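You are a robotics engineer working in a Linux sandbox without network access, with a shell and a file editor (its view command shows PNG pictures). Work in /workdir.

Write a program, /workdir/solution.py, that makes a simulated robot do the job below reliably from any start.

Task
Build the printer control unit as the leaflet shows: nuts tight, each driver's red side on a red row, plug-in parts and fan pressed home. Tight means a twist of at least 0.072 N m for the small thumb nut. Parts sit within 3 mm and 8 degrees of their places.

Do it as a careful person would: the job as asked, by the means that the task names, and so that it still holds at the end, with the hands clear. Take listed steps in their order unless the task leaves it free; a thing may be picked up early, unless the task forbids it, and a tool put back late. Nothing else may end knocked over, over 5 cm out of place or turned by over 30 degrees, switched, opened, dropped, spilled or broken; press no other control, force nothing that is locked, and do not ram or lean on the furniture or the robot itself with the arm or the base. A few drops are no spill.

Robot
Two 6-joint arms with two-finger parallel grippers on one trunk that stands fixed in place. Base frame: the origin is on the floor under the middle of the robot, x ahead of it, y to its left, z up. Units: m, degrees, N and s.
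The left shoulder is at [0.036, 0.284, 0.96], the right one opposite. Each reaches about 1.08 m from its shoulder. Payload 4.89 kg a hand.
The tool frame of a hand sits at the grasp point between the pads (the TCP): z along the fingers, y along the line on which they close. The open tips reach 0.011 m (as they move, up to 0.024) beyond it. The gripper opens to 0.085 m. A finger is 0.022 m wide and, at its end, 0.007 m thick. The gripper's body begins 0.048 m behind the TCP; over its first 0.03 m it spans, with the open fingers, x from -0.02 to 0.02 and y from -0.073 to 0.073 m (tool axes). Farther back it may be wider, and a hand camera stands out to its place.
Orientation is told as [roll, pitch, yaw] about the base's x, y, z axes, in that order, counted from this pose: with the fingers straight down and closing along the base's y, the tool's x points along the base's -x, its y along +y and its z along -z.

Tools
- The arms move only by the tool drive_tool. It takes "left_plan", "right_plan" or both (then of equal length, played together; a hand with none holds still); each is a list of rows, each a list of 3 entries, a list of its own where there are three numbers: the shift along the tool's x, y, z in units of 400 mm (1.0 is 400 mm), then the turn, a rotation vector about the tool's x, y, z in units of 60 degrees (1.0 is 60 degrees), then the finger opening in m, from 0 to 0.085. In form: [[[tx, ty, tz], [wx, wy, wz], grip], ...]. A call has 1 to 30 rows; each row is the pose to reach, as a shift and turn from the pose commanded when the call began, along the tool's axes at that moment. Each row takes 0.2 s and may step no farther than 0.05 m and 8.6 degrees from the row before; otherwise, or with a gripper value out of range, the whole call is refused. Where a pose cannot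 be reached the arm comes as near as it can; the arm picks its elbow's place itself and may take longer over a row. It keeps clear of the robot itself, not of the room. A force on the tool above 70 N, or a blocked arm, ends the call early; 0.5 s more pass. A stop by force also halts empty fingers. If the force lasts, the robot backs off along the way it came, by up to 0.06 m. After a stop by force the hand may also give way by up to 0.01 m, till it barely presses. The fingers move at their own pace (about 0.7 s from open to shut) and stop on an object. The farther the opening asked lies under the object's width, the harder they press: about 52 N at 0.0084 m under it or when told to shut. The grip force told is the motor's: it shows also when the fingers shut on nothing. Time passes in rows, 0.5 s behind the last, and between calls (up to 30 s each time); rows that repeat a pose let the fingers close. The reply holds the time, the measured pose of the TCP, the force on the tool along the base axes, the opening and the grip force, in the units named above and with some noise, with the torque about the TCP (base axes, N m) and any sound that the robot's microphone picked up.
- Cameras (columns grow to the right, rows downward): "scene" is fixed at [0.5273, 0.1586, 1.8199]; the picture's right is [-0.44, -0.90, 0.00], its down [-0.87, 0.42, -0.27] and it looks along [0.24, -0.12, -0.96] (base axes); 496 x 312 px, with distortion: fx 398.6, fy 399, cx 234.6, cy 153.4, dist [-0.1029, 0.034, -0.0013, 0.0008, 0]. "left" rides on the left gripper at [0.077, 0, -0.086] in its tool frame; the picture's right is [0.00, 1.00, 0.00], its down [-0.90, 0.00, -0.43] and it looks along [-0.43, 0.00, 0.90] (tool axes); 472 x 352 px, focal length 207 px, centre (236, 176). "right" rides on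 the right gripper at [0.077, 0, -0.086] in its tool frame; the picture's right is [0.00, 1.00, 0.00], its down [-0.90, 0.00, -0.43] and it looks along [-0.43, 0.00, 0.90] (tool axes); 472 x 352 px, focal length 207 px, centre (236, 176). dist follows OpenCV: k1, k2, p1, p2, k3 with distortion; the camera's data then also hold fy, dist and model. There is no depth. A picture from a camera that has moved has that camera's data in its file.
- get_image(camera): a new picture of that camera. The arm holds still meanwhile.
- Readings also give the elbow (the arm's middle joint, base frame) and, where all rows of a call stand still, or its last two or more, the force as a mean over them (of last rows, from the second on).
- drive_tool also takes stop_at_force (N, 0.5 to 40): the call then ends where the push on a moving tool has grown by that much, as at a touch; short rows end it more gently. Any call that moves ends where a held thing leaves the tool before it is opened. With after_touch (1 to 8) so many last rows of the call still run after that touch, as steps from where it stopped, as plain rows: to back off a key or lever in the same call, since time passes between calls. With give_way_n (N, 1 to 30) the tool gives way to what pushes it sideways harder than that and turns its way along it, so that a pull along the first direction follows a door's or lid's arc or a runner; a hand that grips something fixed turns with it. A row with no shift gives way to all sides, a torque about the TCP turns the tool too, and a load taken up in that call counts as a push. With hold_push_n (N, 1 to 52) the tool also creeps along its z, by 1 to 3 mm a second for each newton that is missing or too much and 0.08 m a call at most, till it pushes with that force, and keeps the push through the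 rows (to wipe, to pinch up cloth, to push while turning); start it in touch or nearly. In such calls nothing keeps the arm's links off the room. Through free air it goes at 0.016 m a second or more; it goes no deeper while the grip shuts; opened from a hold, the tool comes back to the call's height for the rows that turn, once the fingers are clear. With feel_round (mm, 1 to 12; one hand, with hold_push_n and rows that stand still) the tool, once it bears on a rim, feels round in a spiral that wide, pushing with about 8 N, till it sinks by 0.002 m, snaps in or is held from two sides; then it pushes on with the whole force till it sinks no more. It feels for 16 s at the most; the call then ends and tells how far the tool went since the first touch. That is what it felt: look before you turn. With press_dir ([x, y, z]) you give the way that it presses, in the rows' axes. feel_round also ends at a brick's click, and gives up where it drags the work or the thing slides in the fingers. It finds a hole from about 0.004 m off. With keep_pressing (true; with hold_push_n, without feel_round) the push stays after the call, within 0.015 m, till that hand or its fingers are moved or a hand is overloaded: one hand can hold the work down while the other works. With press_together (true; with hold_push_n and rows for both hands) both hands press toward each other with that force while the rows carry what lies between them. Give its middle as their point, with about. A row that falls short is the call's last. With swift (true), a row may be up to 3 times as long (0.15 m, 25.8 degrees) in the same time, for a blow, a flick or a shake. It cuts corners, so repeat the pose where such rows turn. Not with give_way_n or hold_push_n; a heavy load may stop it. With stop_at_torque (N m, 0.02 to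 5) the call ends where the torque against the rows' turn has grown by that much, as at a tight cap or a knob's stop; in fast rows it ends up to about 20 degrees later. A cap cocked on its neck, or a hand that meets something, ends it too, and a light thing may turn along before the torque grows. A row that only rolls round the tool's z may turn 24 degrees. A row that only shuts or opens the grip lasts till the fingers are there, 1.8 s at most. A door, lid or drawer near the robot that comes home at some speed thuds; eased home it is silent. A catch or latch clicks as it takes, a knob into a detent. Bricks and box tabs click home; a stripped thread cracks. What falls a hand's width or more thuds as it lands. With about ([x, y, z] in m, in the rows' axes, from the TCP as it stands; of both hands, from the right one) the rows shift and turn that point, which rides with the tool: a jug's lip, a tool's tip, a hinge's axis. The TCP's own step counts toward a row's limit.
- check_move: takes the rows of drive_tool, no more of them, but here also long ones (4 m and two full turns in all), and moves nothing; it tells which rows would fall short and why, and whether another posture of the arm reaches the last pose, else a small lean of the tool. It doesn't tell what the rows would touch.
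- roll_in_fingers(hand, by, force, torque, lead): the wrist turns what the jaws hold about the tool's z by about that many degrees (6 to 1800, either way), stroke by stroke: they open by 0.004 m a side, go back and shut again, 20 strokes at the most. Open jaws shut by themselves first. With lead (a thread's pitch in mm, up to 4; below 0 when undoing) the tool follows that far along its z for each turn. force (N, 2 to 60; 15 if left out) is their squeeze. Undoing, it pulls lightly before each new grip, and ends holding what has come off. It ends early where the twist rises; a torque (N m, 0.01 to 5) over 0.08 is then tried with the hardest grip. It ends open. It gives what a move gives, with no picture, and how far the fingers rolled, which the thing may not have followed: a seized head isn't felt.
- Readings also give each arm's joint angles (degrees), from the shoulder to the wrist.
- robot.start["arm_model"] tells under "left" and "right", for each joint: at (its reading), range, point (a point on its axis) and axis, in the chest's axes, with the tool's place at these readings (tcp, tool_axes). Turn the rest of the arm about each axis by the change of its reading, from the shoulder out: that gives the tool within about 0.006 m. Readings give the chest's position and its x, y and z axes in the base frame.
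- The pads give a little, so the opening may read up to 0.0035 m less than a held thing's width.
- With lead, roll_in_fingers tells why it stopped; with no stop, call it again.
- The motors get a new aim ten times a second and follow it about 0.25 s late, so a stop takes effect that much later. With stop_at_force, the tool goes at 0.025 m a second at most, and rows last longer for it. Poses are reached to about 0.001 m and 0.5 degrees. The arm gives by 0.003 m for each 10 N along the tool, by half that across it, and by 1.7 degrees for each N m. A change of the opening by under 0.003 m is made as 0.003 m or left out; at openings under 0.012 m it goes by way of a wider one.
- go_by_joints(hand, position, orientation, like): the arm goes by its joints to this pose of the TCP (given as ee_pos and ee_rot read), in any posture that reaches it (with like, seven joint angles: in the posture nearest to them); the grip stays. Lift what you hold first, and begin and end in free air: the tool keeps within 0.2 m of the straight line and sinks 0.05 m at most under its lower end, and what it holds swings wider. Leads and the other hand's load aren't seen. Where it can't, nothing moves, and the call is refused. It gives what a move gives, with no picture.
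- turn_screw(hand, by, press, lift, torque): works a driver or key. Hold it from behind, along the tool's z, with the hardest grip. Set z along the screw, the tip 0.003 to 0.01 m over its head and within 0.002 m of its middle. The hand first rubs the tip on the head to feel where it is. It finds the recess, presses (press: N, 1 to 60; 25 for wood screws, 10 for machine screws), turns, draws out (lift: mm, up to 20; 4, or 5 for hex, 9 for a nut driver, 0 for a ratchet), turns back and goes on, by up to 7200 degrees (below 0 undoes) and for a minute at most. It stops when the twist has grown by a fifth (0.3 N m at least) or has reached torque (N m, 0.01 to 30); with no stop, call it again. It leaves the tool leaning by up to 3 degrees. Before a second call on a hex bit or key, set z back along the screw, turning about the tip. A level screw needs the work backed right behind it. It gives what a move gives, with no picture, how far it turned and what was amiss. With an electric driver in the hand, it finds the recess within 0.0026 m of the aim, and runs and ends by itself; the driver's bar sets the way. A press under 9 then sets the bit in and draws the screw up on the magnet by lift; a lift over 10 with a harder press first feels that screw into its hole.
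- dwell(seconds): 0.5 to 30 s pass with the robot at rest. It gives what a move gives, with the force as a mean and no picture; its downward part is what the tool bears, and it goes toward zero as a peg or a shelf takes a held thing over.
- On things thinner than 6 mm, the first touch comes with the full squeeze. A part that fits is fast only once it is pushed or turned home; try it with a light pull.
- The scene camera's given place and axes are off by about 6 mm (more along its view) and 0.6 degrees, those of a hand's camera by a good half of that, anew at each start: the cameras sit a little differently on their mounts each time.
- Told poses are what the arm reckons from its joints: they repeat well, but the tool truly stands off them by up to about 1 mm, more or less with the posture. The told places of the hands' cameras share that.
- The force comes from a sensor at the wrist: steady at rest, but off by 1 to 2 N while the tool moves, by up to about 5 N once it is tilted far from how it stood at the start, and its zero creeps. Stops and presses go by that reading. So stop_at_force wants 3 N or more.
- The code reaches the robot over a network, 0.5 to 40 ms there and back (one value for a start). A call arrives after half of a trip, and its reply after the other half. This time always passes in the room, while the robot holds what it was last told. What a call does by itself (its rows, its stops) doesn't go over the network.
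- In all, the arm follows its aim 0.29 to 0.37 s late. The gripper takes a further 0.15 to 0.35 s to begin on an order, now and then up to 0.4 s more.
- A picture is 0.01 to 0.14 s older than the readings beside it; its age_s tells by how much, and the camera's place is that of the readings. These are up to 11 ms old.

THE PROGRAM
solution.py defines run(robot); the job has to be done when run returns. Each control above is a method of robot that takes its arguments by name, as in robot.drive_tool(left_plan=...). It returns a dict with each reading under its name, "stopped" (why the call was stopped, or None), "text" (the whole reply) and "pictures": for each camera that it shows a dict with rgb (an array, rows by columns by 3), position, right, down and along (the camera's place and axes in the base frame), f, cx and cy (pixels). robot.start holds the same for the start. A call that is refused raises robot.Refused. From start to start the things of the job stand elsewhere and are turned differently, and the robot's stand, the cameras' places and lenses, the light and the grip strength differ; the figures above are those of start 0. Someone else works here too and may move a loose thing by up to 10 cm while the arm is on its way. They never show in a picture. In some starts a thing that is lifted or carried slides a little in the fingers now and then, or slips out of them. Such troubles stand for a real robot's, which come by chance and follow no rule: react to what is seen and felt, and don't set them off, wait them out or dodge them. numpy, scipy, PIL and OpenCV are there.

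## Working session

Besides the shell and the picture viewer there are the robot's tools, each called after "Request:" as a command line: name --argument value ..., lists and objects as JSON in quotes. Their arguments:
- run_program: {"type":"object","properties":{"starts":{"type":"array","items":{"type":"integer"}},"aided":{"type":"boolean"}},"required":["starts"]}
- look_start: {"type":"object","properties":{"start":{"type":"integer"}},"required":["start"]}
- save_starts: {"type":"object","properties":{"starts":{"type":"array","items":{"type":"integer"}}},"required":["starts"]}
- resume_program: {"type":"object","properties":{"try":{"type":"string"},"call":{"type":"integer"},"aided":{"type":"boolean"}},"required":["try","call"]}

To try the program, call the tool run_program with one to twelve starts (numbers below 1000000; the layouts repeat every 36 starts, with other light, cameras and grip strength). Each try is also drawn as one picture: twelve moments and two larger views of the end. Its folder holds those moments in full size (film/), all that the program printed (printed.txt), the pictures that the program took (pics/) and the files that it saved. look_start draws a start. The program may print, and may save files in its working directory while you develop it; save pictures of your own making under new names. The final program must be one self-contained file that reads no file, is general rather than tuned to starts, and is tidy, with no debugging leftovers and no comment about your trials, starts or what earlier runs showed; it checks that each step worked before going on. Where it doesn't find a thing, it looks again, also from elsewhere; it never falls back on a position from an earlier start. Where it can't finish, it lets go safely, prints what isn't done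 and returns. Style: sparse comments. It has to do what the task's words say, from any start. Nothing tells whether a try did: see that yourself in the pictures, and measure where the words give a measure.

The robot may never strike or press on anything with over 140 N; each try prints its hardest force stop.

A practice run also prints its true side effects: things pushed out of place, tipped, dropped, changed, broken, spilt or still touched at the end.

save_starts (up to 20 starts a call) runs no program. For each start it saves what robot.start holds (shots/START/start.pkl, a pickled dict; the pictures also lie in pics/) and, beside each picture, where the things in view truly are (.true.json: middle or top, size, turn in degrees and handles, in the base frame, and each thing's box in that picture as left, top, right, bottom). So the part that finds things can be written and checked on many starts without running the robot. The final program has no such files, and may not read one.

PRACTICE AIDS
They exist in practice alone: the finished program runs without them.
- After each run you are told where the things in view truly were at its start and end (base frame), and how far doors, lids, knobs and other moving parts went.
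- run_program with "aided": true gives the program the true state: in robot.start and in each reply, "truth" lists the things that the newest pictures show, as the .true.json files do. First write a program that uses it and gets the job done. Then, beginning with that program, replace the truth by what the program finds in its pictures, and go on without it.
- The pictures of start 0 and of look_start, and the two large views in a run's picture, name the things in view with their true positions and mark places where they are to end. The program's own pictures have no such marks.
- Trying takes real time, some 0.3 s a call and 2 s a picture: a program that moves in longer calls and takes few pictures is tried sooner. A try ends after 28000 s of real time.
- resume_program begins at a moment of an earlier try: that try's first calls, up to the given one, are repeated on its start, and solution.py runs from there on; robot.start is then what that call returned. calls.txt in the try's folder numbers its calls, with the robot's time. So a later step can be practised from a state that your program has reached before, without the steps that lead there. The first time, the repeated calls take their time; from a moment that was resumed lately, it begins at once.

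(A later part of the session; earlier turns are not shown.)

```bash
cd /workdir && cat dev/p8_job.py
```

```text
# ---------------------------------------------------------------- moving about

class Workcell:
    """Both arms, and what they know of the table."""

    def __init__(self, robot):
        readings = dict(robot.start)
        self.arms = [Arm(robot, hand, readings) for hand in HANDS]
        self.scene, self.sweeps = Scene(), 0

    def other(self, arm):
        return self.arms[arm is self.arms[0]]

    def room(self, arm, T, opening):
        """Free mm round the hand and what it holds, the table included."""
        solids = [(gripper(round(opening)), T)] + ([(arm.held.shape, T @ arm.hold)] if arm.held else [])
        return min(min(self.scene.room(*solid), self.scene.height(*solid)) for solid in solids)

    def route(self, arm, T, opening):
        """Poses that lead up, across and down to T, clear of everything known."""
        scene, start, hand = self.scene, arm.pose, gripper(round(opening))
        first, last = joints(arm.hand, start), joints(arm.hand, T)
        count = int(max(gap(start, T)[0] / 35, np.abs(last - first).max() / 12)) + 1
        stations = [frame(start[:3, 3] * (1 - t) + T[:3, 3] * t, tool_pose(arm.hand, first * (1 - t) + last * t))
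                    for t in np.linspace(0, 1, count + 1)]
        ceiling = 35 if arm.held or count < 3 else 100
        lifts = []
        for S in stations:
            S[0, 3] -= max(apply(S, hand.corners)[:, 0].max() + 0.016 - scene.back, 0) * (count > 2)
            lift = max(ceiling - scene.height(hand, S), 0)
            while lift < 150 and self.room(arm, shifted(S, Z * lift * MM), opening) < (15 if count > 2 else 5):
                lift += 10
            lifts.append(lift)
        for k, S in enumerate(stations):
            S[2, 3] += max(lifts[max(k - 1, 0):k + 2]) * MM
            while joints(arm.hand, S)[2] < JOINT_LOW[2]:
                S[:2, 3] += unit(SHOULDER * MIRROR[arm.hand] - S[:3, 3])[:2] * 3 * MM
        path, step = [start], 25 if arm.held else 40
        for S in stations[:1] * 2 + stations[1:] + stations[-1:] + [T]:
            path += straight(path[-1], S, step)
        return path[1:]

    def travel(self, arm, T, opening=None, alone=True):
        if alone:
            self.park(self.other(arm))
        widest = arm.width if opening is None else max(arm.width, opening)
        stopped = arm.follow(self.route(arm, T, np.clip(widest, 0, 85)) + [T], opening)
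        if stopped or gap(arm.pose, T)[0] > 5:
            raise Setback(f'the {arm.hand} arm did not arrive: {stopped}')

    def park(self, arm):
        place = np.array([0.6, 0.44, self.scene.table + 0.2]) * MIRROR[arm.hand]
        if np.linalg.norm(arm.pose[:3, 3] - place) > 0.02:
            self.travel(arm, downward(place), alone=False)

    def vantage(self, point, arms=None, unlike=()):
        """An arm and a pose for a close look at a point, from another side than the given views."""
        options = []
        for arm, yaw, lean, distance in itertools.product(arms or self.arms, range(0, 360, 30), (0, 15, 30), (55, 80, 110)):
            outward = unit((point - SHOULDER * MIRROR[arm.hand]) * (1, 1, 0))
            T = above(frame(point, rot(np.cross(outward, Z) * lean * DEG) @ rot(Z * yaw * DEG) @ DOWN), distance)
            sight = unit(apply(T, CAMERA[:3, 3]) - point)
            if not arm.held and arm.leeway(T, shifted(T, Z * 0.04)) > 0:
                cost = np.abs(joints(arm.hand, T) - joints(arm.hand, arm.pose)).max() / 150 + distance / 40
                cost += 3 * ramp(sight[2], 0.9, 1) + 3 * ramp(sight[2], 0.7, 0.4)
                cost += sum(3 * ramp(sight @ unit(view.pose[:3, 3] - point), 0.8, 1) for view in unlike)
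                options.append((cost, arm, T))
        for _, arm, T in sorted(options, key=lambda option: option[0]):
            if self.room(arm, T, 85) > 10 and not self.scene.hidden(T @ arm.mount, point):
                return arm, T
        raise Setback('found no place to look from')

    def sweep(self):
        """Pictures of the whole table, each arm taking its own half, and each time from other places."""
        views, aside = [], np.array([(0, 0, 0), (-0.02, 0.05, 0.01), (-0.04, -0.04, 0.02)][self.sweeps % 3])
        self.sweeps += 1
        for arm in self.arms:
            for x, pitch, ys in ((0.73, 0, (0.09, 0.29, 0.49)), (0.87, -10, (0.49, 0.29, 0.09))):
                for y in ys:
                    if arm.line(downward((aside + (x, y, 0.9)) * MIRROR[arm.hand], 0, pitch), 85, rest=1):
                        raise Setback('an arm was stopped above the table')
                    views.append(arm.look())
            arm.line(downward(np.array([0.6, 0.44, 0.93]) * MIRROR[arm.hand]))
        return views

    def survey(self):
        """Finds everything on the table anew, but for what is built already."""
        scene, first = self.scene, self.scene.sides is None
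        for arm in self.arms if not first else ():
            self.park(arm)
        views = self.sweep()
        for arm in self.arms if first else ():
            arm.mount = find_mount([view for view in views if view.arm is arm][1])
        T = scene.find_large('supply', 'warm', views, np.arange(0.69, 0.78, 0.02) if first else [scene.table])
        if T is None:
            raise Setback('the supply is not to be seen')
        T = refine(SHAPES['supply'], T, nearest_views(views, T[:3, 3], 5), (3, 3, 5 if first else 0.3, 0.05, 0.05, 1)).pose
        if first:
            scene.things, scene.table = [Thing('supply', T)], T[2, 3]
            scene.things[0].placed = True
            scene.find_bounds(views)
        scene.shift(scene.one('supply'), T)
        scene.things = [thing for thing in scene.things if thing.placed or thing.kind == 'rest']
        if not scene.one('board'):
            T = scene.find_large('board', 'blue', views, scene.table + np.array([12] if first else [0, 12, 30, 50]) * MM)
            if T is None:
                raise Setback('the board is not to be seen')
            scene.things.append(Thing('board', T))
        if first:
            calibrate(views, scene.things)
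            scene.table = scene.one('supply').pose[2, 3]
            scene.things.append(Thing('rest', scene.one('board').pose))
        scene.find_caddy(views)
        scene.take_in(views)
        scene.sides = [extreme(thing.centre[1] for thing in scene.things if thing.kind != 'other') for extreme in (min, max)]

    def look_at(self, point, target=None, unlike=(), wanted=None):
        arm, T = self.vantage(point, unlike=unlike)
        self.travel(arm, T, 85)
        view = arm.look()
        self.scene.review(view, target, wanted)
        return view

    def search(self, kind, near, radius):
        """Looks closely at the table, outward from a point, until one more thing of a kind turns up."""
        scene, views, known = self.scene, [], len(self.scene.loose(kind))
        grid = itertools.product(np.arange(scene.front + 0.02, scene.back - 0.01, 0.035), np.arange(-0.56, 0.6, 0.035))
        points = [near * (1, 1, 0)] + [np.array([x, y, 0]) for x, y in grid]
        points = sorted((point for point in points if np.linalg.norm(point - points[0]) < radius),
                        key=lambda point: np.linalg.norm(point - points[0]))
        for wanted, point in itertools.product((1, 2), points):
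            point = point + Z * (scene.table + 8 * MM)
            while min(thing.distance(point) for thing in scene.things if thing.placed) < 0:
                point = point + Z * 8 * MM
            seen = [view for view in scene.witnesses(views, point) if np.linalg.norm(view.pose[:3, 3] - point) < 0.25]
            if len(seen) < wanted:
                with contextlib.suppress(Setback):
                    views.append(self.look_at(point, None, seen, kind))
                if len(scene.loose(kind)) > known:
                    return


# ---------------------------------------------------------------- taking, passing and putting down

class Handler(Workcell):
    def __init__(self, robot):
        super().__init__(robot)
        self.misses = []

    def grasp_room(self, thing, grasp):
        """How to carry out a grasp here: its cost, the tool's pose and the opening to come in with; or None."""
        scene, shut = self.scene, gripper(round(grasp.width))
        T = thing.pose @ grasp.tool
        floor = 0.8 + (scene.height(*thing.solid) if thing.kind not in LANDMARK else 0)
        deepest = max(max(floor, 0.8) - scene.height(shut, T), 0) / -T[2, 2]
        for short in (0, 1, 2, 3, 5, 7, 9, 11):
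            S = above(T, deepest + short)
            if bite(thing.shape, inv(thing.pose) @ S, grasp.width) < (1.4 if short < 4 or grasp.use == 'move' else 4):
                return None
            if scene.room(shut, S, [thing]) > 0.3:
                break
        else:
            return None
        options = []
        for margin in (14, 9, 6):
            opening = max(round(grasp.width + margin), 13)
            room = min(scene.room(gripper(opening), above(S, back)) for back in (2, 14, 28))
            options.append((0.6 * max(3.5 - room, 0) + (14 - margin) / 10 + short / 3, S, opening, room))
            if room > 3.5:
                break
        best = min(options, key=lambda option: option[0])
        return best[:3] if best[3] > 0.8 else None

    def best_grasp(self, things, uses):
        """The cheapest workable way to take one of the things; uses(arm, thing, grasp, T) tells the cost of what follows."""
        best = (np.inf,)
        for least, grasps in ((0, usual_grasps), (6, awkward_grasps)):
            options = [(self.grasp_cost(arm, thing, grasp), arm, thing, grasp)
                       for thing in things if best[0] > least for grasp in grasps(thing) for arm in self.arms]
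            for cost, arm, thing, grasp in sorted(options, key=lambda option: option[0]):
                if cost >= best[0]:
                    break
                way = self.grasp_room(thing, grasp)
                if way and cost + way[0] < best[0]:
                    extra = uses(arm, thing, grasp, way[1])
                    if extra is not None and self.scene.lodged(thing) and self.brace(self.other(arm), way[1], thing.pose) is None:
                        extra += 10
                    if extra is not None and cost + way[0] + extra < best[0]:
                        best = (cost + way[0] + extra, arm, thing, grasp, *way[1:])
        return best[1:] or None

    def grasp_cost(self, arm, thing, grasp):
        T = thing.pose @ grasp.tool
        if T[2, 2] > -0.6 or arm.leeway(T, above(T, 45)) <= 0:
            return np.inf
        cost = grasp.cost + 2 * (1 + T[2, 2]) + np.abs(joints(arm.hand, T) - joints(arm.hand, arm.pose)).max() / 200
        alike = [np.linalg.norm(miss[:3, 3] - T[:3, 3]) < 10 * MM and abs(miss[:3, 1] @ T[:3, 1]) > 0.95 for miss in self.misses]
        cost += 4 * (grasp.use != 'move' and thing.perched(self.scene))
        return cost + 2.5 * sum(alike) + thing.failures + 4 * ramp(thing.quality, 0.55, 0.3)

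    def pick(self, find, uses):
        """Takes one of the things that find() gives, after a fresh look at it from above the grasp."""
        scene, looks, vanished = self.scene, [], []
        for _ in range(12):
            things = find()
            if not things:
                raise Missing('it is not to be seen')
            unsure = [thing for thing in things if thing.perched(scene) and len(thing.views) < 2 and thing.failures < 2]
            if unsure:
                unsure[0].failures += 1
                self.look_at(unsure[0].centre, unsure[0], scene.recent)
                continue
            plan = self.best_grasp([thing for thing in things if thing.perched(scene)] or things, uses)
            if not plan:
                thing = min(things, key=lambda thing: thing.failures)
                thing.failures += 1
                if thing.failures >= 2 and not self.draw_out(thing) and thing.failures >= 4:
                    raise Setback('there is no way to take hold of it')
                self.look_at(thing.centre, thing, thing.views[:2])
                continue
            arm, thing, grasp, T, opening = plan
            for back, wide in ((35, 85), (35, opening + 20), (50, 85), (50, opening), (70, opening)):
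                if self.room(arm, above(T, back), min(wide, 85)) > 8:
                    break
            blind = (thing.failures >= 2 or any(np.linalg.norm(thing.centre - point) < 12 * MM for point in vanished)
                     or scene.exposure(above(T, back) @ arm.mount, thing) < 0.5)
            distance, angle = gap(arm.pose, T)
            if looks and thing.views[:1] == looks[-1:] and (blind or looks[-1].arm is arm and distance < 90 and angle < 50):
                return self.take(*plan)
            count = len(scene.loose(thing.kind))
            if blind:
                looks.append(self.look_at(thing.centre, thing, looks))
            else:
                self.travel(arm, above(T, back), min(wide, 85))
                looks.append(arm.look())
                scene.review(looks[-1], thing)
            if len(scene.loose(thing.kind)) < count:
                NOTE('gone', thing.kind)
                vanished.append(thing.centre)
                self.search(thing.kind, thing.centre, 0.13)
        raise Setback('it could not be made out well enough')

    def strokes(self, thing):
        """The ways to slide a thing with a fingertip on its top to where it can be gripped: arm, first pose, shift."""
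        scene, hand, dots = self.scene, gripper(0), apply(thing.pose, thing.shape.dots)
        top = dots[dots[:, 2] > dots[:, 2].max() - 1.5 * MM]
        top = top[top[:, 0] <= np.median(top[:, 0])].mean(0)
        poses = [downward(top, yaw, lean) for lean in (0, -12, 12, -24, 24, -36, 36) for yaw in range(0, 360, 15)]
        poses = [T @ frame(np.array([(PAD - 2) * np.sign(T[2, 0].round(3)), 0, -fingertip(0)]) * MM) for T in poses]
        poses = [(arm, T) for T in poses for arm in self.arms
                 if arm.leeway(T, above(T, 30)) > 0 and scene.room(hand, shifted(T, Z * MM), [thing]) > 0.3]
        poses.sort(key=lambda option: -min(scene.room(hand, shifted(option[1], Z * MM), [thing]), 5))
        raised = shifted(thing.pose, Z * 1.5 * MM)
        least = min(scene.room(thing.shape, raised, [thing]), 1) - 1
        for distance, turn in itertools.product((30, 55, 80), sorted(range(-165, 181, 15), key=abs)):
            shift = rot(Z * turn * DEG) @ X * -distance * MM
            steps = np.outer(np.linspace(0, 1, distance // 4)[1:], shift)
            if (top + shift)[0] < scene.front + 0.04 or any(scene.room(thing.shape, shifted(raised, step), [thing]) < least for step in steps):
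                continue
            scene.things.remove(thing)
            grippable = self.best_grasp([Thing(thing.kind, shifted(thing.pose, shift * 0.7))], lambda *_: 0)
            scene.things.append(thing)
            for arm, T in poses if grippable else ():
                if arm.leeway(shifted(T, shift)) > 0 and all(scene.room(hand, shifted(T, step + Z * MM), [thing]) > 0.3 for step in steps):
< truncated lines 265-347 >
... arm.follow(path[1:], stop_at_force=25)
            NOTE('rocked', rise, arm.force, helper.force, arm.width)
            if np.linalg.norm(arm.steady_force() - unloaded) < 2.5 or helper.force[2] < 10:
                break
        helper.ease_off()
        helper.line(shifted(above(helper.pose, 50), Z * 20 * MM), step=12)

    def brace(self, helper, tool, part):
        """A pose in which a hand's fingertips hold the caddy down while the other, at tool, rocks a part out; or None."""
        scene, caddy, hand = self.scene, self.scene.one('caddy'), gripper(0)
        busy = [Thing('other', shifted(part @ spin(X, ROCK * side), Z * 7 * MM) @ inv(part) @ tool, gripper(20)) for side in BOTH]
        points = np.array(list(itertools.product(range(-65, 66, 13), (-3, 2), [5]))) * MM
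        half, pull = caddy.shape.half[0, :2], apply(inv(caddy.pose), part[:3, 3])[:2]
        leverage = np.min([(half + side * points[:, :2]) / np.maximum(half + side * pull, MM) for side in BOTH], (0, 2))
        for point in apply(caddy.pose, points[np.argsort(-leverage)[:np.sum(leverage > 0.35)]]):
            outward = unit((point - SHOULDER * MIRROR[helper.hand]) * (1, 1, 0))
            for lean, swing, yaw in itertools.product((15, 25, 35), (0, -40, 40, -80, 80, -120, 120), range(0, 360, 45)):
                T = frame(point, rot(np.cross(rot(Z * swing * DEG) @ outward, Z) * lean * DEG) @ rot(Z * yaw * DEG) @ DOWN)
                T = shifted(T, point - apply(T, hand.corners)[apply(T, hand.corners)[:, 2].argmin()])
                apart = min((above(T, 240) - above(other.pose, 240))[1, 3] * MIRROR[helper.hand][1] for other in busy)
                if (apart > 0.16 and helper.leeway(T, above(T, 50)) > 2 and scene.room(hand, shifted(T, Z * 2 * MM)) > 1
                        and min(other.distance(apply(T, hand.dots[::5])).min() for other in busy) > 10 * MM):
                    return T
        return None

    def reach_in(self, arm, T, opening):
        """Brings a hand close to the other one, which stays where it is."""
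        busy = self.other(arm)
        self.scene.things.append(Thing('other', busy.pose, gripper(round(busy.span))))
        try:
            self.travel(arm, T, opening, alone=False)
        finally:
            self.scene.things.pop()

    def check_grip(self, arm):
        if not arm.gripping:
            raise Setback('it slipped from the fingers')
        if not arm.fitting:
            arm.span, arm.shaken = arm.width, True

    def fit_hold(self, arm, view):
        """Fits the held part to a picture: where it was thought to be, and where it may have slid to. Gives both fits."""
        kind, shape, T, others = arm.held.kind, arm.held.shape, view.tool @ arm.hold, self.scene.others(None)
        pivot = frame(apply(view.tool, Z * (fingertip(arm.span) - 4) * MM), view.tool)
        rocks = kind in FUSES and arm.span < 8
        roll, pitch = 6 if rocks else 0.7, 0.3 if kind in ROUND else 3
        fits = [refine(shape, T, [view], (1.5, 0.25, 1, roll, pitch, 0.7), others, pivot, (3, 2, 1.5))]
        slides, spreads = [(3, 0, 0), (-3, 0, 0), (0, 3, 0)], (1.5, 0.25, 1.5, roll, 4, 0.7)
        if arm.shaken or fits[0].quality < 0.2:
            slides = itertools.product((-4, 0, 4), (-3, 0, 3, 6, 9), (-8, 0, 8))
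            spreads = (2, 2, 2, max(roll, 3), 4, 3) if arm.shaken else spreads
        elif kind not in FUSES:
            slides += [(0, 0, 8), (0, 0, -8)]
        starts = [frame(np.array([x, 0, z]) * MM) @ spin(Y, pitch) for x, z, pitch in slides]
        for start in starts + [spin(X, 8), spin(X, -8)] * rocks:
            fit = refine(shape, pivot @ start @ inv(pivot) @ T, [view], spreads, others, pivot, (3, 2, 1.5))
            fits += [fit] * bool(bite(shape, inv(fit.pose) @ view.tool, arm.span) > 1 or arm.shaken)
        for fit in fits:
            fit.hold = inv(view.tool) @ fit.pose
            fit.pixels = view.project(apply(fit.pose, shape.corners))
        return fits[0], max(fits, key=lambda fit: fit.quality + 0.13 * (fit is fits[0]))

    def measure_hold(self, arm, view):
        """Finds how the part sits in the fingers now. A slide has to show against another background too."""
        def alike(one, other):
            return np.abs(one.pixels - other.pixels).mean() < 1.5

        self.check_grip(arm)
        kind, (near, fit) = arm.held.kind, self.fit_hold(arm, view)
        if not arm.shaken and not alike(near, fit):
            start = arm.pose
            arm.line(above(start, 25), step=12, rest=1)
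            second = self.fit_hold(arm, arm.look())
            NOTE('  second look', [round(f.quality, 2) for f in (near, fit, *second)], 'confirmed' if alike(fit, second[1]) else 'not confirmed')
            fit = fit if alike(fit, second[1]) else max(near, second[0], key=lambda fit: fit.quality)
            arm.line(start, step=12)
        NOTE('hold', kind, view.number, 'q', round(near.quality, 2), round(fit.quality, 2), 'moved', ((apply(fit.hold, arm.held.shape.centre) - apply(arm.hold, arm.held.shape.centre)) / MM).round(1), (rotvec(fit.hold @ inv(arm.hold)) / DEG).round(1), 'w %.1f' % arm.width)
        arm.seen = fit.quality > 0.4 and kind not in FUSES
        if fit.quality > 0.15:
            arm.hold = fit.hold
        if arm.shaken and fit.quality < 0.4:
            raise Setback('it has turned in the fingers')
        arm.shaken = False
        if kind == 'driver' and arm.hold[2, 2] < -0.9 and turned_round(view, view.tool @ arm.hold):
            NOTE('FLIP')
            arm.hold = arm.hold @ spin(Z, 180)

    def inspect(self, arm, R):
        """Measures the held part against a bare patch of the table, with the tool turned as given."""
        points, free, far = self.spots(arm.pose[:3, 3])
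        centre = apply(arm.hold, arm.held.shape.centre)
        for k, back in itertools.product(np.argsort(far / 100 + 5 * ramp(free, 35, 10))[:60], (45, 75, 105)):
            T = frame(points[k] - R @ (centre + unit(centre - arm.mount[:3, 3]) * back * MM), R)
            if arm.leeway(T) > 0 and self.room(arm, T, arm.span) > 10:
                self.travel(arm, T)
                return self.measure_hold(arm, arm.look())
        return self.measure_hold(arm, arm.look())

    def let_go(self, arm, margin=10, back=25):
        thing = arm.held
        thing.pose, thing.views = arm.pose @ arm.hold, []
        arm.grip(max(arm.span + margin, 12.5))
        arm.held = None
        if thing not in self.scene.things:
            self.scene.things.append(thing)
        arm.line(above(arm.pose, back), step=8)
        return thing

    def spots(self, near, step=0.02):
        """Places on the table with how much free room they have, in mm, and how far they are from a point."""
        scene = self.scene
        points = np.array(list(itertools.product(np.arange(scene.front + 0.03, scene.back - 0.07, step),
                                                 np.arange(*scene.sides, step), [scene.table + 5 * MM])))
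        free = np.min([thing.distance(points) for thing in scene.things], 0)
        return points, free / MM, np.linalg.norm((points - near)[:, :2], axis=1) / MM

    def meeting(self, giver, grasp):
        """A pose of the part, low over the table, where the other hand can take it with this grasp; and its cost."""
        taker, own = self.other(giver), inv(giver.hold)
        local = axes(unit(own[:3, 2] - grasp.tool[:3, 2]), -unit(own[:3, 2] + grasp.tool[:3, 2]))
        points, free, far = self.spots(giver.pose[:3, 3], 0.04)
        costs = far / 150 + 3 * ramp(free, 50, 0) + 3 * ramp(points[:, 0] - self.scene.front, 0.12, 0.03) + 4 * np.abs(points[:, 1])
        options = [(costs[k] + abs(yaw) / 40 + abs(tip) / 15 + height / 40, k, yaw, tip, height) for k in np.argsort(costs)[:25]
                   for yaw in (0, -20, 20, -40, 40) for tip in (0, -12, 12) for height in (55, 80, 115)]
        facing = axes(-Y * MIRROR[giver.hand], Z)
        for cost, k, yaw, tip, height in sorted(options):
            R = rot(Z * yaw * DEG) @ rot(X * tip * DEG) @ facing @ local.T
            P = frame(points[k] + Z * height * MM - R @ giver.held.shape.centre, R)
            A, B = P @ own, P @ grasp.tool
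            if (giver.leeway(A, above(A, 50)) > 2 and taker.leeway(B, above(B, 50)) > 2
                    and self.room(giver, A, giver.span + 12) > 14 and self.room(taker, B, grasp.width + 12) > 14):
                return cost, P
        return None

    def fitted(self, giver, grasp):
        """The other hand's tool pose on the part, drawn back until its fingers clear the giver's; or None."""
        own = gripper(round(giver.span))
        for tool in (above(grasp.tool, short) for short in (0, 0.7, 1.4, 2.1, 2.8)):
            fingers = [apply(giver.hold @ tool, gripper(round(grasp.width + margin)).dots) for margin in (0, 12)]
            if own.distance(np.concatenate(fingers)).min() > 1.2 * MM and bite(giver.held.shape, tool, grasp.width) > 3.2:
                return tool
        return None

    def hand_over(self, giver, grasps):
        """Passes the part to the other hand, which takes it with one of the grasps."""
        taker, thing = self.other(giver), giver.held
        options = [(self.fitted(giver, grasp), cost + grasp.cost, grasp) for cost, grasp in grasps]
        options = [(cost + gap(tool, grasp.tool)[0], grasp) for tool, cost, grasp in options if tool is not None]
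        options = [(self.meeting(giver, grasp), cost, grasp) for cost, grasp in sorted(options, key=lambda option: option[0])[:8]]
        options = [(found[0] + cost, found[1], grasp) for found, cost, grasp in options if found]
        if not options:
            raise Setback('the hands cannot meet')
        _, P, grasp = min(options, key=lambda option: option[0])
        self.travel(giver, P @ inv(giver.hold))
        self.measure_hold(giver, giver.look())
        tool, opening = self.fitted(giver, grasp), grasp.width + 12
        if tool is None:
            raise Setback('it has slid too far into the fingers to be passed on')
        T = giver.pose @ giver.hold @ tool
        self.reach_in(taker, above(T, 45), opening)
        self.check_grip(giver)
        taker.line(above(T, 16), step=12, rest=1)
        fit = refine(thing.shape, T @ inv(tool), [taker.look()], (1, 1.5, 1, 1, 1, 1),
                     [(gripper(round(giver.span)), giver.pose)], T @ frame(Z * 20 * MM), (3, 2, 1.5))
        NOTE('taker', 'q %.2f' % fit.quality, 'support %.0f' % fit.support, (fit.x[:3] / MM).round(1), (fit.x[3:] / DEG).round(1), 'short %.1f' % gap(tool, grasp.tool)[0])
        if fit.quality > 0.25:
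            T = T @ frame(Y * np.clip(fit.x[1], -2.5 * MM, 2.5 * MM))
        touched = taker.line(T, step=4, rest=1, stop_at_force=4)
        off = apply(inv(T), taker.pose[:3, 3]) / MM
        taker.span = grasp.width
        if off[2] > -2:
            if touched or abs(off[1]) > 0.4:
                taker.line(above(T, bool(touched) * (1 - off[2])), rest=1)
            off = apply(inv(T), taker.pose[:3, 3]) / MM
            taker.grip(0)
        NOTE('handover', 'touched', bool(touched), off.round(1), 'width %.1f of %.1f' % (taker.width, grasp.width), giver.force, taker.force)
        if not taker.fitting:
            taker.grip(opening)
            taker.line(above(T, 50), step=12)
            raise Setback('the other hand did not get hold of it')
        giver.grip(max(giver.span + 12, 13))
        giver.held, taker.held, taker.hold, taker.shaken = None, thing, frame(off * (-MM, 0, -MM)) @ inv(tool), False
        giver.line(above(giver.pose, 50), step=12)
        self.check_grip(taker)
        return taker

    def resting_place(self, arm, thing, hold, width, pickers=(), keep_out=None, use=None):
        """A tool pose that lays the thing down where one of the pickers can take it well; or None.

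        Without pickers the thing goes down just as it is held, wherever there is room.
        """
        scene, shape, kind = self.scene, thing.shape, thing.kind
        points, free, far = self.spots(thing.centre)
        if keep_out:
            free = np.minimum(free, keep_out(points))
        free -= min(shape.radius / MM, 55)
        costs = far / 100 + 6 * ramp(free, 35, 8) + 3 * ramp(points[:, 0] - scene.front - shape.radius, 0.06, 0.01)
        good = [k for k in np.argsort(costs) if free[k] > 8 and points[k, 0] > scene.front + min(shape.radius, 0.05) + 0.01
                and any(picker.spans(points[k]) for picker in pickers or [arm])][:40]
        level, up = thing.pose[:3, :3], thing.pose[2, :3]
        if pickers:
            rests = [R @ rest for rest in RESTS[kind] for R in turns(kind) if -0.5 < rest[2] and (rest[2] < 0.9 or kind in STANDING)]
            rest = max(rests, key=lambda rest: rest @ up - abs(rest @ inv(hold)[:3, 1]))
            level = level @ Rotation.align_vectors([up], [rest])[0].as_matrix()
        shut, yaws = gripper(round(width)), sorted(range(-150, 181, 30), key=abs)
        for k, yaw in itertools.product(good, yaws):
            R = rot(Z * yaw * DEG) @ level
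            P = frame(points[k] - R @ shape.centre, R)
            P[2, 3] -= scene.height(shape, P) * MM
            T = P @ inv(hold)
            T[2, 3] -= min(scene.height(shut, T), 0) * MM
            if (T[2, 2] < -0.55 and arm.leeway(T, above(T, 30)) > 0 and scene.room(gripper(round(width + 12)), T) > 6
                    and scene.room(shape, P) > 8 and (not pickers or self.takeable(Thing(kind, P), pickers, use))):
                return T
        return None

    def takeable(self, thing, pickers, use):
        """Whether one of the pickers could take the thing with room to spare, by a grasp that use gives a cost for."""
        for grasp, picker in itertools.product(top_grasps(thing.kind) + side_grasps(thing.kind), pickers):
            T = thing.pose @ grasp.tool
            if T[2, 2] < -0.9 and picker.leeway(T, above(T, 45)) > 5 and (not use or use(picker, grasp, grasp.tool) is not None):
                way = self.grasp_room(thing, grasp)
                if way and self.scene.room(gripper(way[2]), way[1], [thing]) > 8:
                    return True
        return False

    def put_down(self, arm, pickers, keep_out=None, use=None):
        arm.held.pose = arm.pose @ arm.hold
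        for wanted in (pickers, ()):
            T = self.resting_place(arm, arm.held, arm.hold, arm.span, wanted, keep_out, use)
            if T is not None:
                self.travel(arm, shifted(T, Z * 15 * MM))
                self.check_grip(arm)
                return self.set_free(arm, 20)
        raise Setback('there is no place to put it down')

    def set_free(self, arm, depth):
        """Lowers the held thing until it touches, and lets it go."""
        if arm.line(shifted(arm.pose, -Z * depth * MM), step=4, rest=1, stop_at_force=4):
            arm.line(shifted(arm.pose, Z * 0.6 * MM))
        return self.let_go(arm)
```

```bash
cd /workdir && sed -n 262,350p dev/p8_job.py
```

```text
            scene.things.append(thing)
            for arm, T in poses if grippable else ():
                if arm.leeway(shifted(T, shift)) > 0 and all(scene.room(hand, shifted(T, step + Z * MM), [thing]) > 0.3 for step in steps):
                    yield arm, T, shift

    def draw_out(self, thing):
        """Slides a small part that the fingers cannot get round to a freer place; tells whether there was a way."""
        arm, T, shift = next(self.strokes(thing) if thing.shape.radius < 0.03 else iter(()), (None,) * 3)
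        if not arm:
            return False
        self.travel(arm, above(T, 20), 0)
        self.scene.recent = []
        touched = arm.line(shifted(T, -Z * 3 * MM), step=3, rest=1, stop_at_force=3)
        NOTE('draw out', thing.kind, bool(touched), (arm.pose[:3, 3] - T[:3, 3]) / MM, shift / MM, T[:3, 2])
        if touched and arm.pose[2, 3] < T[2, 3] + 3 * MM:
            arm.line(shifted(arm.pose, shift), step=3, hold_push_n=4, press_dir=(-arm.pose[2, :3]).tolist(), stop_at_force=12)
            thing.pose, thing.views = shifted(thing.pose, (arm.pose[:3, 3] - T[:3, 3]) * (1, 1, 0)), []
        arm.line(above(arm.pose, 25), step=8)
        return True

    def take(self, arm, thing, grasp, T, opening):
        scene, shut = self.scene, gripper(round(grasp.width))
        self.travel(arm, above(T, 18), opening)
        scene.recent = []
        arm.grip(opening)
        unloaded = arm.steady_force() if scene.on_caddy(thing) else None
        advance = fingertip(grasp.width) - fingertip(opening)
        lowest = thing.kind not in LANDMARK and scene.height(shut, T) < scene.height(*thing.solid) + 1.3
        touched = arm.line(above(T, -(2.2 + advance) * lowest), step=4, rest=1, stop_at_force=4)
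        early = -apply(inv(T), arm.pose[:3, 3])[2] / MM
        NOTE('descent', thing.kind, grasp.use, 'lowest', lowest, 'touched', bool(touched), 'early %.1f' % early, arm.force)
        if touched:
            arm.line(above(arm.pose, 0.8 + max(advance, 0)))
        hold = inv(T if touched and lowest and early < 1 else arm.pose) @ thing.pose
        arm.span = grasp.width
        if not touched or early < 2:
            arm.grip(0)
        NOTE('grip', 'width %.1f of %.1f' % (arm.width, grasp.width))
        if grasp.use == 'move' and arm.gripping and 2.5 < arm.width < grasp.width + 6:
            arm.span = arm.width
        if not arm.fitting:
            self.misses.append(T)
            arm.grip(opening)
            arm.line(above(T, 30), step=10)
            raise Setback('the fingers did not get hold of it')
        if thing.kind == 'relay' and abs(hold[1, 2]) < 0.3 and (arm.width > 15.5) != (abs(hold[1, 0]) > 0.7):
            NOTE('QUARTER')
            hold, arm.span = hold @ spin(Z, 90), arm.width
        arm.held, arm.hold, arm.shaken = thing, hold, False
        if thing.kind != 'supply':
            scene.things.remove(thing)
            self.lift(arm, unloaded)
        return arm, grasp

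    def lift(self, arm, unloaded):
        """Lifts what has just been gripped; leaves it if it sits fast or, judging by the unloaded force, brings more along."""
        start = arm.pose
        if self.scene.lodged(arm.held):
            self.work_loose(arm, unloaded)
        raised = shifted(arm.pose, Z * 9 * MM)
        stuck = arm.follow(straight(arm.pose, raised, 5) + straight(raised, above(raised, 18), 6), stop_at_force=6)
        stuck = stuck or np.linalg.norm(arm.force) > 7 or unloaded is not None and unloaded[2] - arm.steady_force()[2] > 1.1
        NOTE('lifted', stuck, unloaded, arm.force, arm.width) if unloaded is not None or stuck else 0
        if stuck and arm.gripping:
            self.misses.append(start)
            arm.line(start, step=3, stop_at_force=8)
            self.let_go(arm)
            raise Setback('it is stuck')
        self.check_grip(arm)

    def work_loose(self, arm, unloaded):
        """Rocks the gripped part up out of the caddy while the other hand holds that down."""
        helper, part = self.other(arm), arm.pose @ arm.hold
        T = self.brace(helper, arm.pose, part)
        NOTE('brace', T is not None and T[:3, 3])
        if T is None:
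            return
        self.reach_in(helper, above(shifted(T, Z * 12 * MM), 35), 0)
        helper.line(shifted(T, Z * 12 * MM), step=12, stop_at_force=6)
        helper.line(shifted(T, -Z * 4 * MM), step=4, stop_at_force=4)
        helper.follow([helper.pose] * 6, hold_push_n=30, press_dir=(-helper.pose[2, :3]).tolist(), keep_pressing=True)
        for rise in (5, 7, 8, 9, 9, 10, 10):
            path = [arm.pose]
            for lean in (ROCK, -ROCK) * 4 + (0,):
                path += straight(path[-1], shifted(part @ spin(X, lean), Z * rise * MM) @ inv(arm.hold), 2, 7)
            arm.follow(path[1:], stop_at_force=25)
            NOTE('rocked', rise, arm.force, helper.force, arm.width)
            if np.linalg.norm(arm.steady_force() - unloaded) < 2.5 or helper.force[2] < 10:
                break
```

```bash
cd /workdir && cat dev/p9_build.py
```

```text
# ---------------------------------------------------------------- building the unit

class Slot:
    """A place for a part on the supply or the board. entry is how many mm above its seat the part first meets it."""

    def __init__(self, kind, base, x, y, z, entry):
        self.kind, self.base, self.offset, self.entry = kind, base, frame(np.array([x, y, z]) * MM), entry
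        self.fit = {'standoff': 'loose', 'board': 'loose', 'nut': 'screw'}.get(kind, 'push')
        self.thing, self.arm, self.turn, self.snaps, self.done = None, None, 0, 0, False

    def seat(self, scene):
        return self.seats(scene)[self.turn]

    def seats(self, scene):
        seat = scene.one(self.base).pose @ self.offset
        return [seat @ frame(R=R) for R in turns(self.kind)] if self.kind not in KEYED else [seat]

    def point(self, site):
        """Where the slot will be with the supply at this site."""
        return apply(site, self.offset[:3, 3] + Z * (DECK + STANDOFF_TOP) * MM * (self.base == 'board'))


KEYED = ('board', 'driver')
TWIST = 0.13
NUT_GRIP = 9  # mm from a nut's seat to the fingertips, which have to clear the sockets


def leaflet():
    """The slots in the order in which the leaflet fills them."""
    board = DECK + STANDOFF_TOP
    return [*(Slot('standoff', 'supply', x, y, DECK, STUD_TOP - DECK - 1.5) for x, y in STUDS),
            Slot('board', 'supply', 0, 0, board, STUD_TOP - board - 1.5),
            *(Slot('nut', 'supply', x, y, board + PCB_TOP, STUD_TOP - board - PCB_TOP - 0.9) for x, y in STUDS),
            *(Slot(kind, 'board', x, y, SOCKET_TOP, -SHAPES[kind].corners[:, 2].min() / MM)
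              for kind in ('driver', *FUSES, 'plug', 'relay') for x, y in SOCKETS[kind]),
            Slot('fan', 'supply', 0, 0, BLOCK_TOP, 6.9)]


class Builder(Handler):
    def __init__(self, robot):
        super().__init__(robot)
        self.slots = leaflet()

    def setters(self, slot, site):
        """The arms that reach a slot with the supply at this site."""
        return [arm for arm in self.arms if arm.spans(slot.point(site) + Z * (SHAPES[slot.kind].corners[:, 2].max() + 0.03))]

    def pickers(self, kind, setters):
        """The arms that should take a part from the table so that one of the setters gets it."""
        return setters if kind in ROUND + ('board',) else [self.other(arm) for arm in setters]

    def lane(self, site, points):
        """How many mm points lie outside the ground that the supply needs, on its way and at the site."""
        supply = self.scene.one('supply')
        local, way = (apply(inv(supply.pose), p)[..., :2] for p in (points, site[:3, 3]))
        outside = [np.linalg.norm(np.maximum(np.abs(local - way * t) - supply.shape.half[0, :2], 0), axis=-1)
                   for t in np.linspace(0, 1, 12)]
        return np.min(outside, 0) / MM, outside[-1] / MM

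    def in_the_way(self, site):
        things = [thing for thing in self.scene.things if not thing.placed]
        lanes = [self.lane(site, apply(thing.pose, thing.shape.corners if thing.shape.radius < 0.03 else thing.shape.dots[::9]))
                 for thing in things]
        start = self.scene.one('supply').pose
        return [thing for thing, (passing, staying) in zip(things, lanes)
                if passing.min() < min(6, self.lane(start, apply(thing.pose, thing.shape.corners))[0].min() - 1)
                or staying.min() < (5 if thing.kind in FIXTURES else 18)]

    def choose_site(self):
        """Where the supply should stand so that the hands reach all slots, with the least clearing and carrying."""
        scene, supply, options = self.scene, self.scene.one('supply'), []
        for way in itertools.product(np.arange(0, -0.27, -0.015), np.arange(-0.24, 0.25, 0.015), [0]):
            site = shifted(supply.pose, way)
            if (apply(site, supply.shape.corners)[:, 0].min() < scene.front - 5 * MM
                    or max(slot.point(site)[0] for slot in self.slots) > scene.back - 0.105):
                continue
            pickers = [self.pickers(slot.kind, self.setters(slot, site)) for slot in self.slots]
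            if all(pickers):
                options.append((6 * np.linalg.norm(way), site, pickers))
        reach = {thing: [arm for arm in self.arms if arm.spans(thing.centre)] for thing in scene.things}
        best = (np.inf, None)
        for cost, site, pickers in sorted(options, key=lambda option: option[0]):
            blocking = self.in_the_way(site) if cost < best[0] else [supply]
            if not any(thing.kind in FIXTURES + ('board', 'large nut') for thing in blocking):
                for slot, arms in zip(self.slots, pickers):
                    cost += 0.1 * (len(arms) == 1) + np.mean([thing in blocking or not set(arms) & set(reach[thing])
                                                              for thing in scene.loose(slot.kind)] or 0)
                best = min(best, (cost, site), key=lambda option: option[0])
        return best[1]

    def draw_supply(self, site):
        scene, supply = self.scene, self.scene.one('supply')

        def uses(arm, thing, grasp, T):
            end = shifted(T, site[:3, 3] - supply.pose[:3, 3])
            return 0 if arm.leeway(end, above(end, 40)) > 0 else None

        arm, _ = self.pick(lambda: [supply], uses)
        arm.line(shifted(arm.pose, (site[:3, 3] - supply.pose[:3, 3]) * (1, 1, 0)), step=5, rest=1, stop_at_force=35)
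        NOTE('dragged', arm.force, arm.width)
        self.let_go(arm, back=45)
        arm.grip(85)
        scene.review(arm.look(), supply)

    def position_supply(self):
        """Clears a lane and draws the supply to where both hands can work on it, if there is such a place."""
        site = self.choose_site()
        if site is None:
            return
        NOTE('site', site[:3, 3], [t.kind for t in self.in_the_way(site)])
        for _ in range(14):
            if self.in_the_way(site):
                self.clear(site)
        if self.in_the_way(site):
            raise Setback('the way for the supply is not clear')
        if gap(site, self.scene.one('supply').pose)[0] > 5:
            self.draw_supply(site)

    def clear(self, site):
        def keep_out(points):
            passing, staying = self.lane(site, points)
            return np.minimum(passing + 15, staying - 12) * (passing > 18)

        def pickers(thing):
            return self.pickers(thing.kind, self.setters(next(slot for slot in self.slots if slot.kind == thing.kind), site))

        def uses(arm, thing, grasp, T):
            place = self.resting_place(arm, thing, inv(T) @ thing.pose, grasp.width, pickers(thing), keep_out)
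            return None if place is None else 0

        arm, _ = self.pick(lambda: [thing for thing in self.in_the_way(site) if thing.kind in FROM_ABOVE], uses)
        self.put_down(arm, pickers(arm.held), keep_out)

    def berth(self, arm, slot, tool, width):
        """The cost and the number of the best seat for a part held with the tool so; or None."""
        options, now = [], joints(arm.hand, arm.pose)[5]
        for k, seat in enumerate(slot.seats(self.scene)):
            T = seat @ tool
            if arm.leeway(T, shifted(T, Z * 0.04)) > 0:
                roll = joints(arm.hand, T)[5]
                options.append((abs(roll) / 200 + abs(roll - now) / 400, k, T))
        best, strays = (np.inf,), [thing for thing in self.scene.loose(slot.kind) if thing.perched(self.scene)] * (not arm.held)
        for cost, k, T in sorted(options, key=lambda option: option[0]):
            if cost < best[0]:
                room = min(self.scene.room(gripper(round(width + margin)), above(T, margin / 4), strays) for margin in (0, 5))
                best = min(best, (cost + 0.5 * max(2 - room, 0), k)) if room > 0.2 else best
        return best if len(best) > 1 else None

    def fetch(self, slot):
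        """Gets a part for the slot into a hand that can set it in."""
        @functools.lru_cache(maxsize=None)
        def takers(arm):
            found = [(self.berth(arm, slot, grasp.tool, grasp.width), grasp) for grasp in top_grasps(slot.kind)
                     if grasp.tool[2, 2] < -0.999 and (slot.kind not in ROUND or abs(grasp.tool[0, 1]) > 0.999)]
            return [(berth[0], grasp) for berth, grasp in found if berth]

        def direct(arm, grasp, tool):
            if grasp.use == 'set':
                berth = self.berth(arm, slot, tool, grasp.width)
                return berth and berth[0]
            return 0 if grasp.use == 'pass' and takers(self.other(arm)) else None

        def uses(arm, thing, grasp, T):
            cost = direct(arm, grasp, inv(thing.pose) @ T)
            if cost is None and self.resting_place(arm, thing, inv(T) @ thing.pose, grasp.width, pickers, use=direct) is not None:
                return 3 * (grasp.use != 'move')
            return 5 if cost is None and self.scene.lodged(thing) else cost

        pickers = self.pickers(slot.kind, [arm for arm in self.arms if takers(arm)])
        if not pickers:
            raise Setback('neither hand can get at its place')
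        for _ in range(6):
            arm, grasp = self.pick(lambda: self.scene.loose(slot.kind), uses)
            if direct(arm, grasp, inv(arm.hold)) is None:
                self.put_down(arm, pickers, use=direct)
            elif grasp.use == 'set':
                return arm
            else:
                return self.hand_over(arm, takers(self.other(arm)))
        raise Setback('it could not be brought within reach')

    def sight(self, arm, slot):
        """Measures the slot's base, and the part in the fingers, in one picture."""
        view, base = arm.look(), self.scene.one(slot.base)
        if not self.scene.locate(base, view, [(arm.held.shape, view.tool @ arm.hold)] if arm.held else []):
            raise Moved(f'the {base.kind} is not where it was')
        NOTE(DEBUG[-1])
        if arm.held and (arm.held.kind not in FUSES or arm.shaken):
            self.measure_hold(arm, view)

    def hover(self, arm, slot, choose):
        """The tool pose that holds the part just above its slot, on the seat chosen before or on the best one now."""
        berth = self.berth(arm, slot, inv(arm.hold), arm.span)
        if not berth:
            raise Setback('it cannot be set in as it is held')
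        slot.turn = berth[1] if choose else slot.turn
        return shifted(slot.seat(self.scene) @ inv(arm.hold), Z * (slot.entry + 3) * MM)

    def aim(self, arm, slot):
        """Brings the held part to just above its slot."""
        for attempt in range(6):
            hover = self.hover(arm, slot, attempt == 0)
            off, turned = gap(arm.pose, hover)
            if attempt == 0 or off > 12 or turned > 8:
                self.travel(arm, shifted(hover, Z * 7 * MM))
            else:
                if off < 1.2 and turned < 1.5:
                    return
                if arm.line(hover, step=5, rest=1, stop_at_force=6):
                    raise Setback('it touches something above its place')
            self.sight(arm, slot)
        raise Setback('it does not keep still in the fingers')

    def rise(self, arm, slot):
        """How many mm the held part stands above its seat."""
        return ((arm.pose @ arm.hold)[2, 3] - slot.seat(self.scene)[2, 3]) / MM

    def touch(self, arm, slot, aside=0.0):
        """Lowers the held part until it bears, so many mm beside its seat; gives its height over the seat."""
        T = slot.seat(self.scene) @ inv(arm.hold) @ frame(Y * aside * MM)
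        if self.rise(arm, slot) < slot.entry + 1:
            arm.line(shifted(arm.pose, Z * 4 * MM), step=4)
        arm.settle(shifted(T, Z * (slot.entry + 3) * MM))
        arm.line(shifted(T, -Z * 1.5 * MM), step=2, rest=1, stop_at_force=5)
        self.check_grip(arm)
        NOTE('touch', slot.kind, aside, 'rise %.1f' % self.rise(arm, slot), (apply(inv(T), arm.pose[:3, 3])[:2] / MM).round(1))
        return self.rise(arm, slot)

    def slip_on(self, arm, slot, radius):
        """Lowers a part over its studs, feeling for them if it bears on their tips; tells whether it went on."""
        def on():
            return self.rise(arm, slot) < 2 if slot.fit == 'loose' else self.rise(arm, slot) < slot.entry + 2 and arm.caught()

        self.touch(arm, slot)
        if not on():
            arm.feel(8, radius)
            NOTE('  felt: rise %.1f' % self.rise(arm, slot))
            self.check_grip(arm)
            return on()
        return True

    def press_in(self, arm, slot, radius):
        """Pushes a plug-in part into its socket; tells whether it went in.

        A first touch on the rim tells how far the part is from the camera, which a picture leaves unsure.
        """
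        hand, snaps = gripper(round(arm.span)), arm.snaps
        aside = max((-2.2, 2.2), key=lambda y: self.scene.room(hand, arm.pose @ frame(np.array([0, y, 3]) * MM)))
        error = self.touch(arm, slot, aside) - slot.entry
        part = arm.pose @ arm.hold
        sight = part[:3, 3] - (arm.pose @ arm.mount)[:3, 3] if arm.seen else Z
        arm.hold = inv(arm.pose) @ shifted(part, -sight / sight[2] * np.clip(error, -4, 4) * MM)
        if abs(error) > 4:
            return False
        if self.touch(arm, slot) > slot.entry - 0.6:
            arm.feel(25, radius)
            NOTE('  felt: rise %.1f' % self.rise(arm, slot))
        rise = self.rise(arm, slot)
        entered = arm.snaps > snaps or rise < slot.entry - 0.6 or rise < slot.entry + 0.5 and arm.caught()
        if entered and arm.snaps == snaps:
            arm.press((25, 50, 52))
            NOTE('  pushed: rise %.1f' % self.rise(arm, slot), arm.force)
        self.check_grip(arm)
        if arm.snaps > snaps or entered and self.rise(arm, slot) < slot.entry - 0.6 and arm.caught():
            return True
        arm.hold = inv(arm.pose) @ shifted(arm.pose @ arm.hold, Z * (min(rise, slot.entry) - self.rise(arm, slot)) * MM)
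        return False

    def insert(self, arm, slot):
        for radius in (2, 3, 4):
            if slot.kind in FUSES or slot.fit == 'push' and radius > 2:
                self.inspect(arm, self.hover(arm, slot, True)[:3, :3])
            self.aim(arm, slot)
            if (self.press_in if slot.fit == 'push' else self.slip_on)(arm, slot, radius):
                return
            held_fast = arm.line(shifted(arm.pose, Z * max(slot.entry + 6 - self.rise(arm, slot), 4) * MM), step=3, stop_at_force=arm.force[2] + 8)
            self.check_grip(arm)
            if held_fast:
                NOTE('held fast')
                return
        raise Setback('it does not go in')

    def upright(self, arm, slot, height, opening):
        """The tool straight over a slot, turned much as it is now, with the fingertips so many mm above the seat."""
        point = apply(slot.seat(self.scene), Z * (height + fingertip(opening)) * MM)
        return frame(point, Rotation.align_vectors([-Z], [arm.pose[:3, 2]])[0].as_matrix() @ arm.pose[:3, :3])

    def probe(self, arm, slot):
        """Touches the part in a slot with shut fingers, presses a plug-in part home, and gives its height over the seat."""
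        T = self.upright(arm, slot, SHAPES[slot.kind].corners[:, 2].max() / MM, 0)
        clear = shifted(T, Z * (slot.entry + 7) * MM)
        arm.line(shifted(arm.pose, Z * max(clear[2, 3] - arm.pose[2, 3], 0)), step=8)
        arm.line(clear, 0, step=8, rest=4)
        touched = arm.line(shifted(T, -Z * 6 * MM), step=3, rest=1, stop_at_force=4)
        rise = (arm.pose[2, 3] - T[2, 3]) / MM if touched and arm.pose[2, 3] > T[2, 3] - 3 * MM else np.inf
        NOTE('probe', slot.kind, '%.1f' % rise)
        if slot.fit == 'push' and rise < slot.entry + 1.5:
            arm.press((25, 50) if rise < 2 else (25, 50, 52, 62))
            rise = (arm.pose[2, 3] - T[2, 3]) / MM
            NOTE('pressed', '%.1f' % rise, arm.force)
        arm.line(clear, step=8)
        return rise

    def roll(self, arm, slot, by, lead, height=None):
        """Rolls the nut in a slot between the fingers, and gives why they stopped early.

        The fingers find the nut's middle, so the unit's known place is moved along with them.
        """
        if height:
            arm.line(self.upright(arm, slot, height, 16), 24, step=4, rest=1, stop_at_force=6)
        reply = arm.call('roll_in_fingers', hand=arm.hand, by=by, force=15, torque=TWIST * (1 if by > 0 else 3), lead=lead)
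        arm.opening = arm.width
        supply, off = self.scene.one('supply'), (arm.pose[:3, 3] - slot.seat(self.scene)[:3, 3]) * (1, 1, 0)
        self.scene.shift(supply, shifted(supply.pose, off))
        NOTE('rolled', reply['fingers rolled'], reply['stopped'], (off / MM).round(1), 'z %.1f' % (arm.pose[2, 3] / MM))
        return reply['stopped']

    def tighten(self, arm, slot):
        """Turns a nut until it won't turn, and gives its height over the seat then; infinite if it is not there.

        It is run down with the fingertips above the sockets; only the last, short twist takes a deep grip.
        """
        self.roll(arm, slot, 360, 0.7)
        rise = 0
        for count in range(9):
            if self.roll(arm, slot, 1050, 0.05, NUT_GRIP + np.clip(rise, -1, 2)) or count % 4 == 3:
                rise = self.probe(arm, slot)
                if np.isinf(rise):
                    return rise
                arm.line(self.upright(arm, slot, 22 + rise, 16), 24, step=8, rest=3)
                if 'twist' in str(self.roll(arm, slot, 90, 0.7, 5.5 + rise)):
                    return rise
        return slot.entry

    def unscrew(self, arm, slot):
        """Takes a nut that has not come down off its stud again."""
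        for _ in range(4):
            self.roll(arm, slot, -900, -0.7)
            arm.grip(0)
            if not arm.line(shifted(arm.pose, Z * 15 * MM), step=3, stop_at_force=6):
                arm.held, arm.hold, arm.span = slot.thing, inv(self.upright(arm, slot, 5.5, 16)) @ slot.seat(self.scene), 15.6
                return
            arm.grip(24)
        raise Setback('a nut binds on its stud')

    def fill(self, slot):
        """Gets a part into a slot and home, or goes on with the one that is there."""
        scene = self.scene
        if slot.thing:
            self.travel(slot.arm, self.upright(slot.arm, slot, slot.thing.shape.corners[:, 2].max() / MM + 15, 0), 25)
            self.sight(slot.arm, slot)
            if slot.fit == 'screw':
                slot.arm.line(self.upright(slot.arm, slot, NUT_GRIP, 16), step=4, rest=1, stop_at_force=6)
        else:
            if not any(arm.spans(slot.point(scene.one('supply').pose)) for arm in self.arms):
                self.position_supply()
            slot.arm = self.fetch(slot)
            slot.snaps = slot.arm.snaps
            self.insert(slot.arm, slot)
            slot.thing = self.let_go(slot.arm, 6, 0 if slot.fit == 'screw' else 12)
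            slot.thing.pose, slot.thing.placed = slot.seat(scene), True
        arm, thing = slot.arm, slot.thing
        rise = 0 if slot.fit == 'loose' else (self.tighten if slot.fit == 'screw' else self.probe)(arm, slot)
        slot.done = rise < (1.8 if slot.fit == 'screw' else 2.5 if arm.snaps > slot.snaps else 1)
        if slot.done:
            return
        if slot.fit == 'screw' and np.isfinite(rise):
            self.unscrew(arm, slot)
        slot.thing, thing.placed = None, False
        if arm.held or np.isinf(rise):
            scene.things.remove(thing)
        else:
            thing.pose = shifted(thing.pose, Z * rise * MM)
        if np.isinf(rise):
            self.search(slot.kind, thing.centre, 0.1)
        raise Setback('it is not home')

    def recover(self):
        """Frees the hands after a setback, and looks for what they have lost."""
        lost = []
        if not self.scene.sides:
            return
        for arm in self.arms:
            if arm.held:
                arm.grip(0)
        for arm in sorted(self.arms, key=lambda arm: bool(arm.held and arm.gripping)):
            if arm.held and arm.held.kind == 'supply':
                self.let_go(arm)
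            elif arm.held and arm.gripping:
                with contextlib.suppress(Setback):
                    self.put_down(arm, self.arms)
            if arm.held and arm.gripping:
                self.set_free(arm, self.scene.height(arm.held.shape, arm.pose @ arm.hold) + 5)
            elif arm.held:
                lost.append((arm.held.kind, arm.pose[:3, 3]))
                arm.held = None
            if self.room(arm, arm.pose, arm.opening) < 25:
                arm.line(above(arm.pose, 30), step=10)
        for kind, point in lost:
            NOTE('lost', kind)
            if kind != 'board':
                self.search(kind, point, 0.15)
        if not self.scene.one('board'):
            self.survey()

    def withdraw(self):
        self.recover()
        for arm in self.arms if self.scene.sides else ():
            self.park(arm)

    def attempt(self, step, kind=None):
        """Carries out a step, taking it up again after setbacks; gives the last one if it cannot be done."""
        setback = None
        for count in range(9):
            try:
                if setback:
                    self.recover()
                if self.scene.sides and (isinstance(setback, Moved) or count == 5):
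                    self.survey()
                if isinstance(setback, Missing) and kind:
                    self.search(kind, self.scene.one('supply').centre, 1)
                return step()
            except Exception as caught:
                setback = caught
                NOTE('SETBACK', kind, repr(caught), traceback.extract_tb(caught.__traceback__)[-1].name, '' if isinstance(caught, Setback) else traceback.format_exc(limit=-3))
        return setback


def run(robot):
    builder = Builder(robot)
    setback = builder.attempt(builder.survey) or builder.attempt(builder.position_supply)
    for slot in builder.slots:
        setback = setback or builder.attempt(functools.partial(builder.fill, slot), slot.kind)
    if builder.attempt(builder.withdraw):
        print('The hands could not be drawn clear.')
    if setback:
        print(f'Stopped: {setback}. Not done:', ', '.join(slot.kind for slot in builder.slots if not slot.done))
    else:
        print('The control unit is built.')
```

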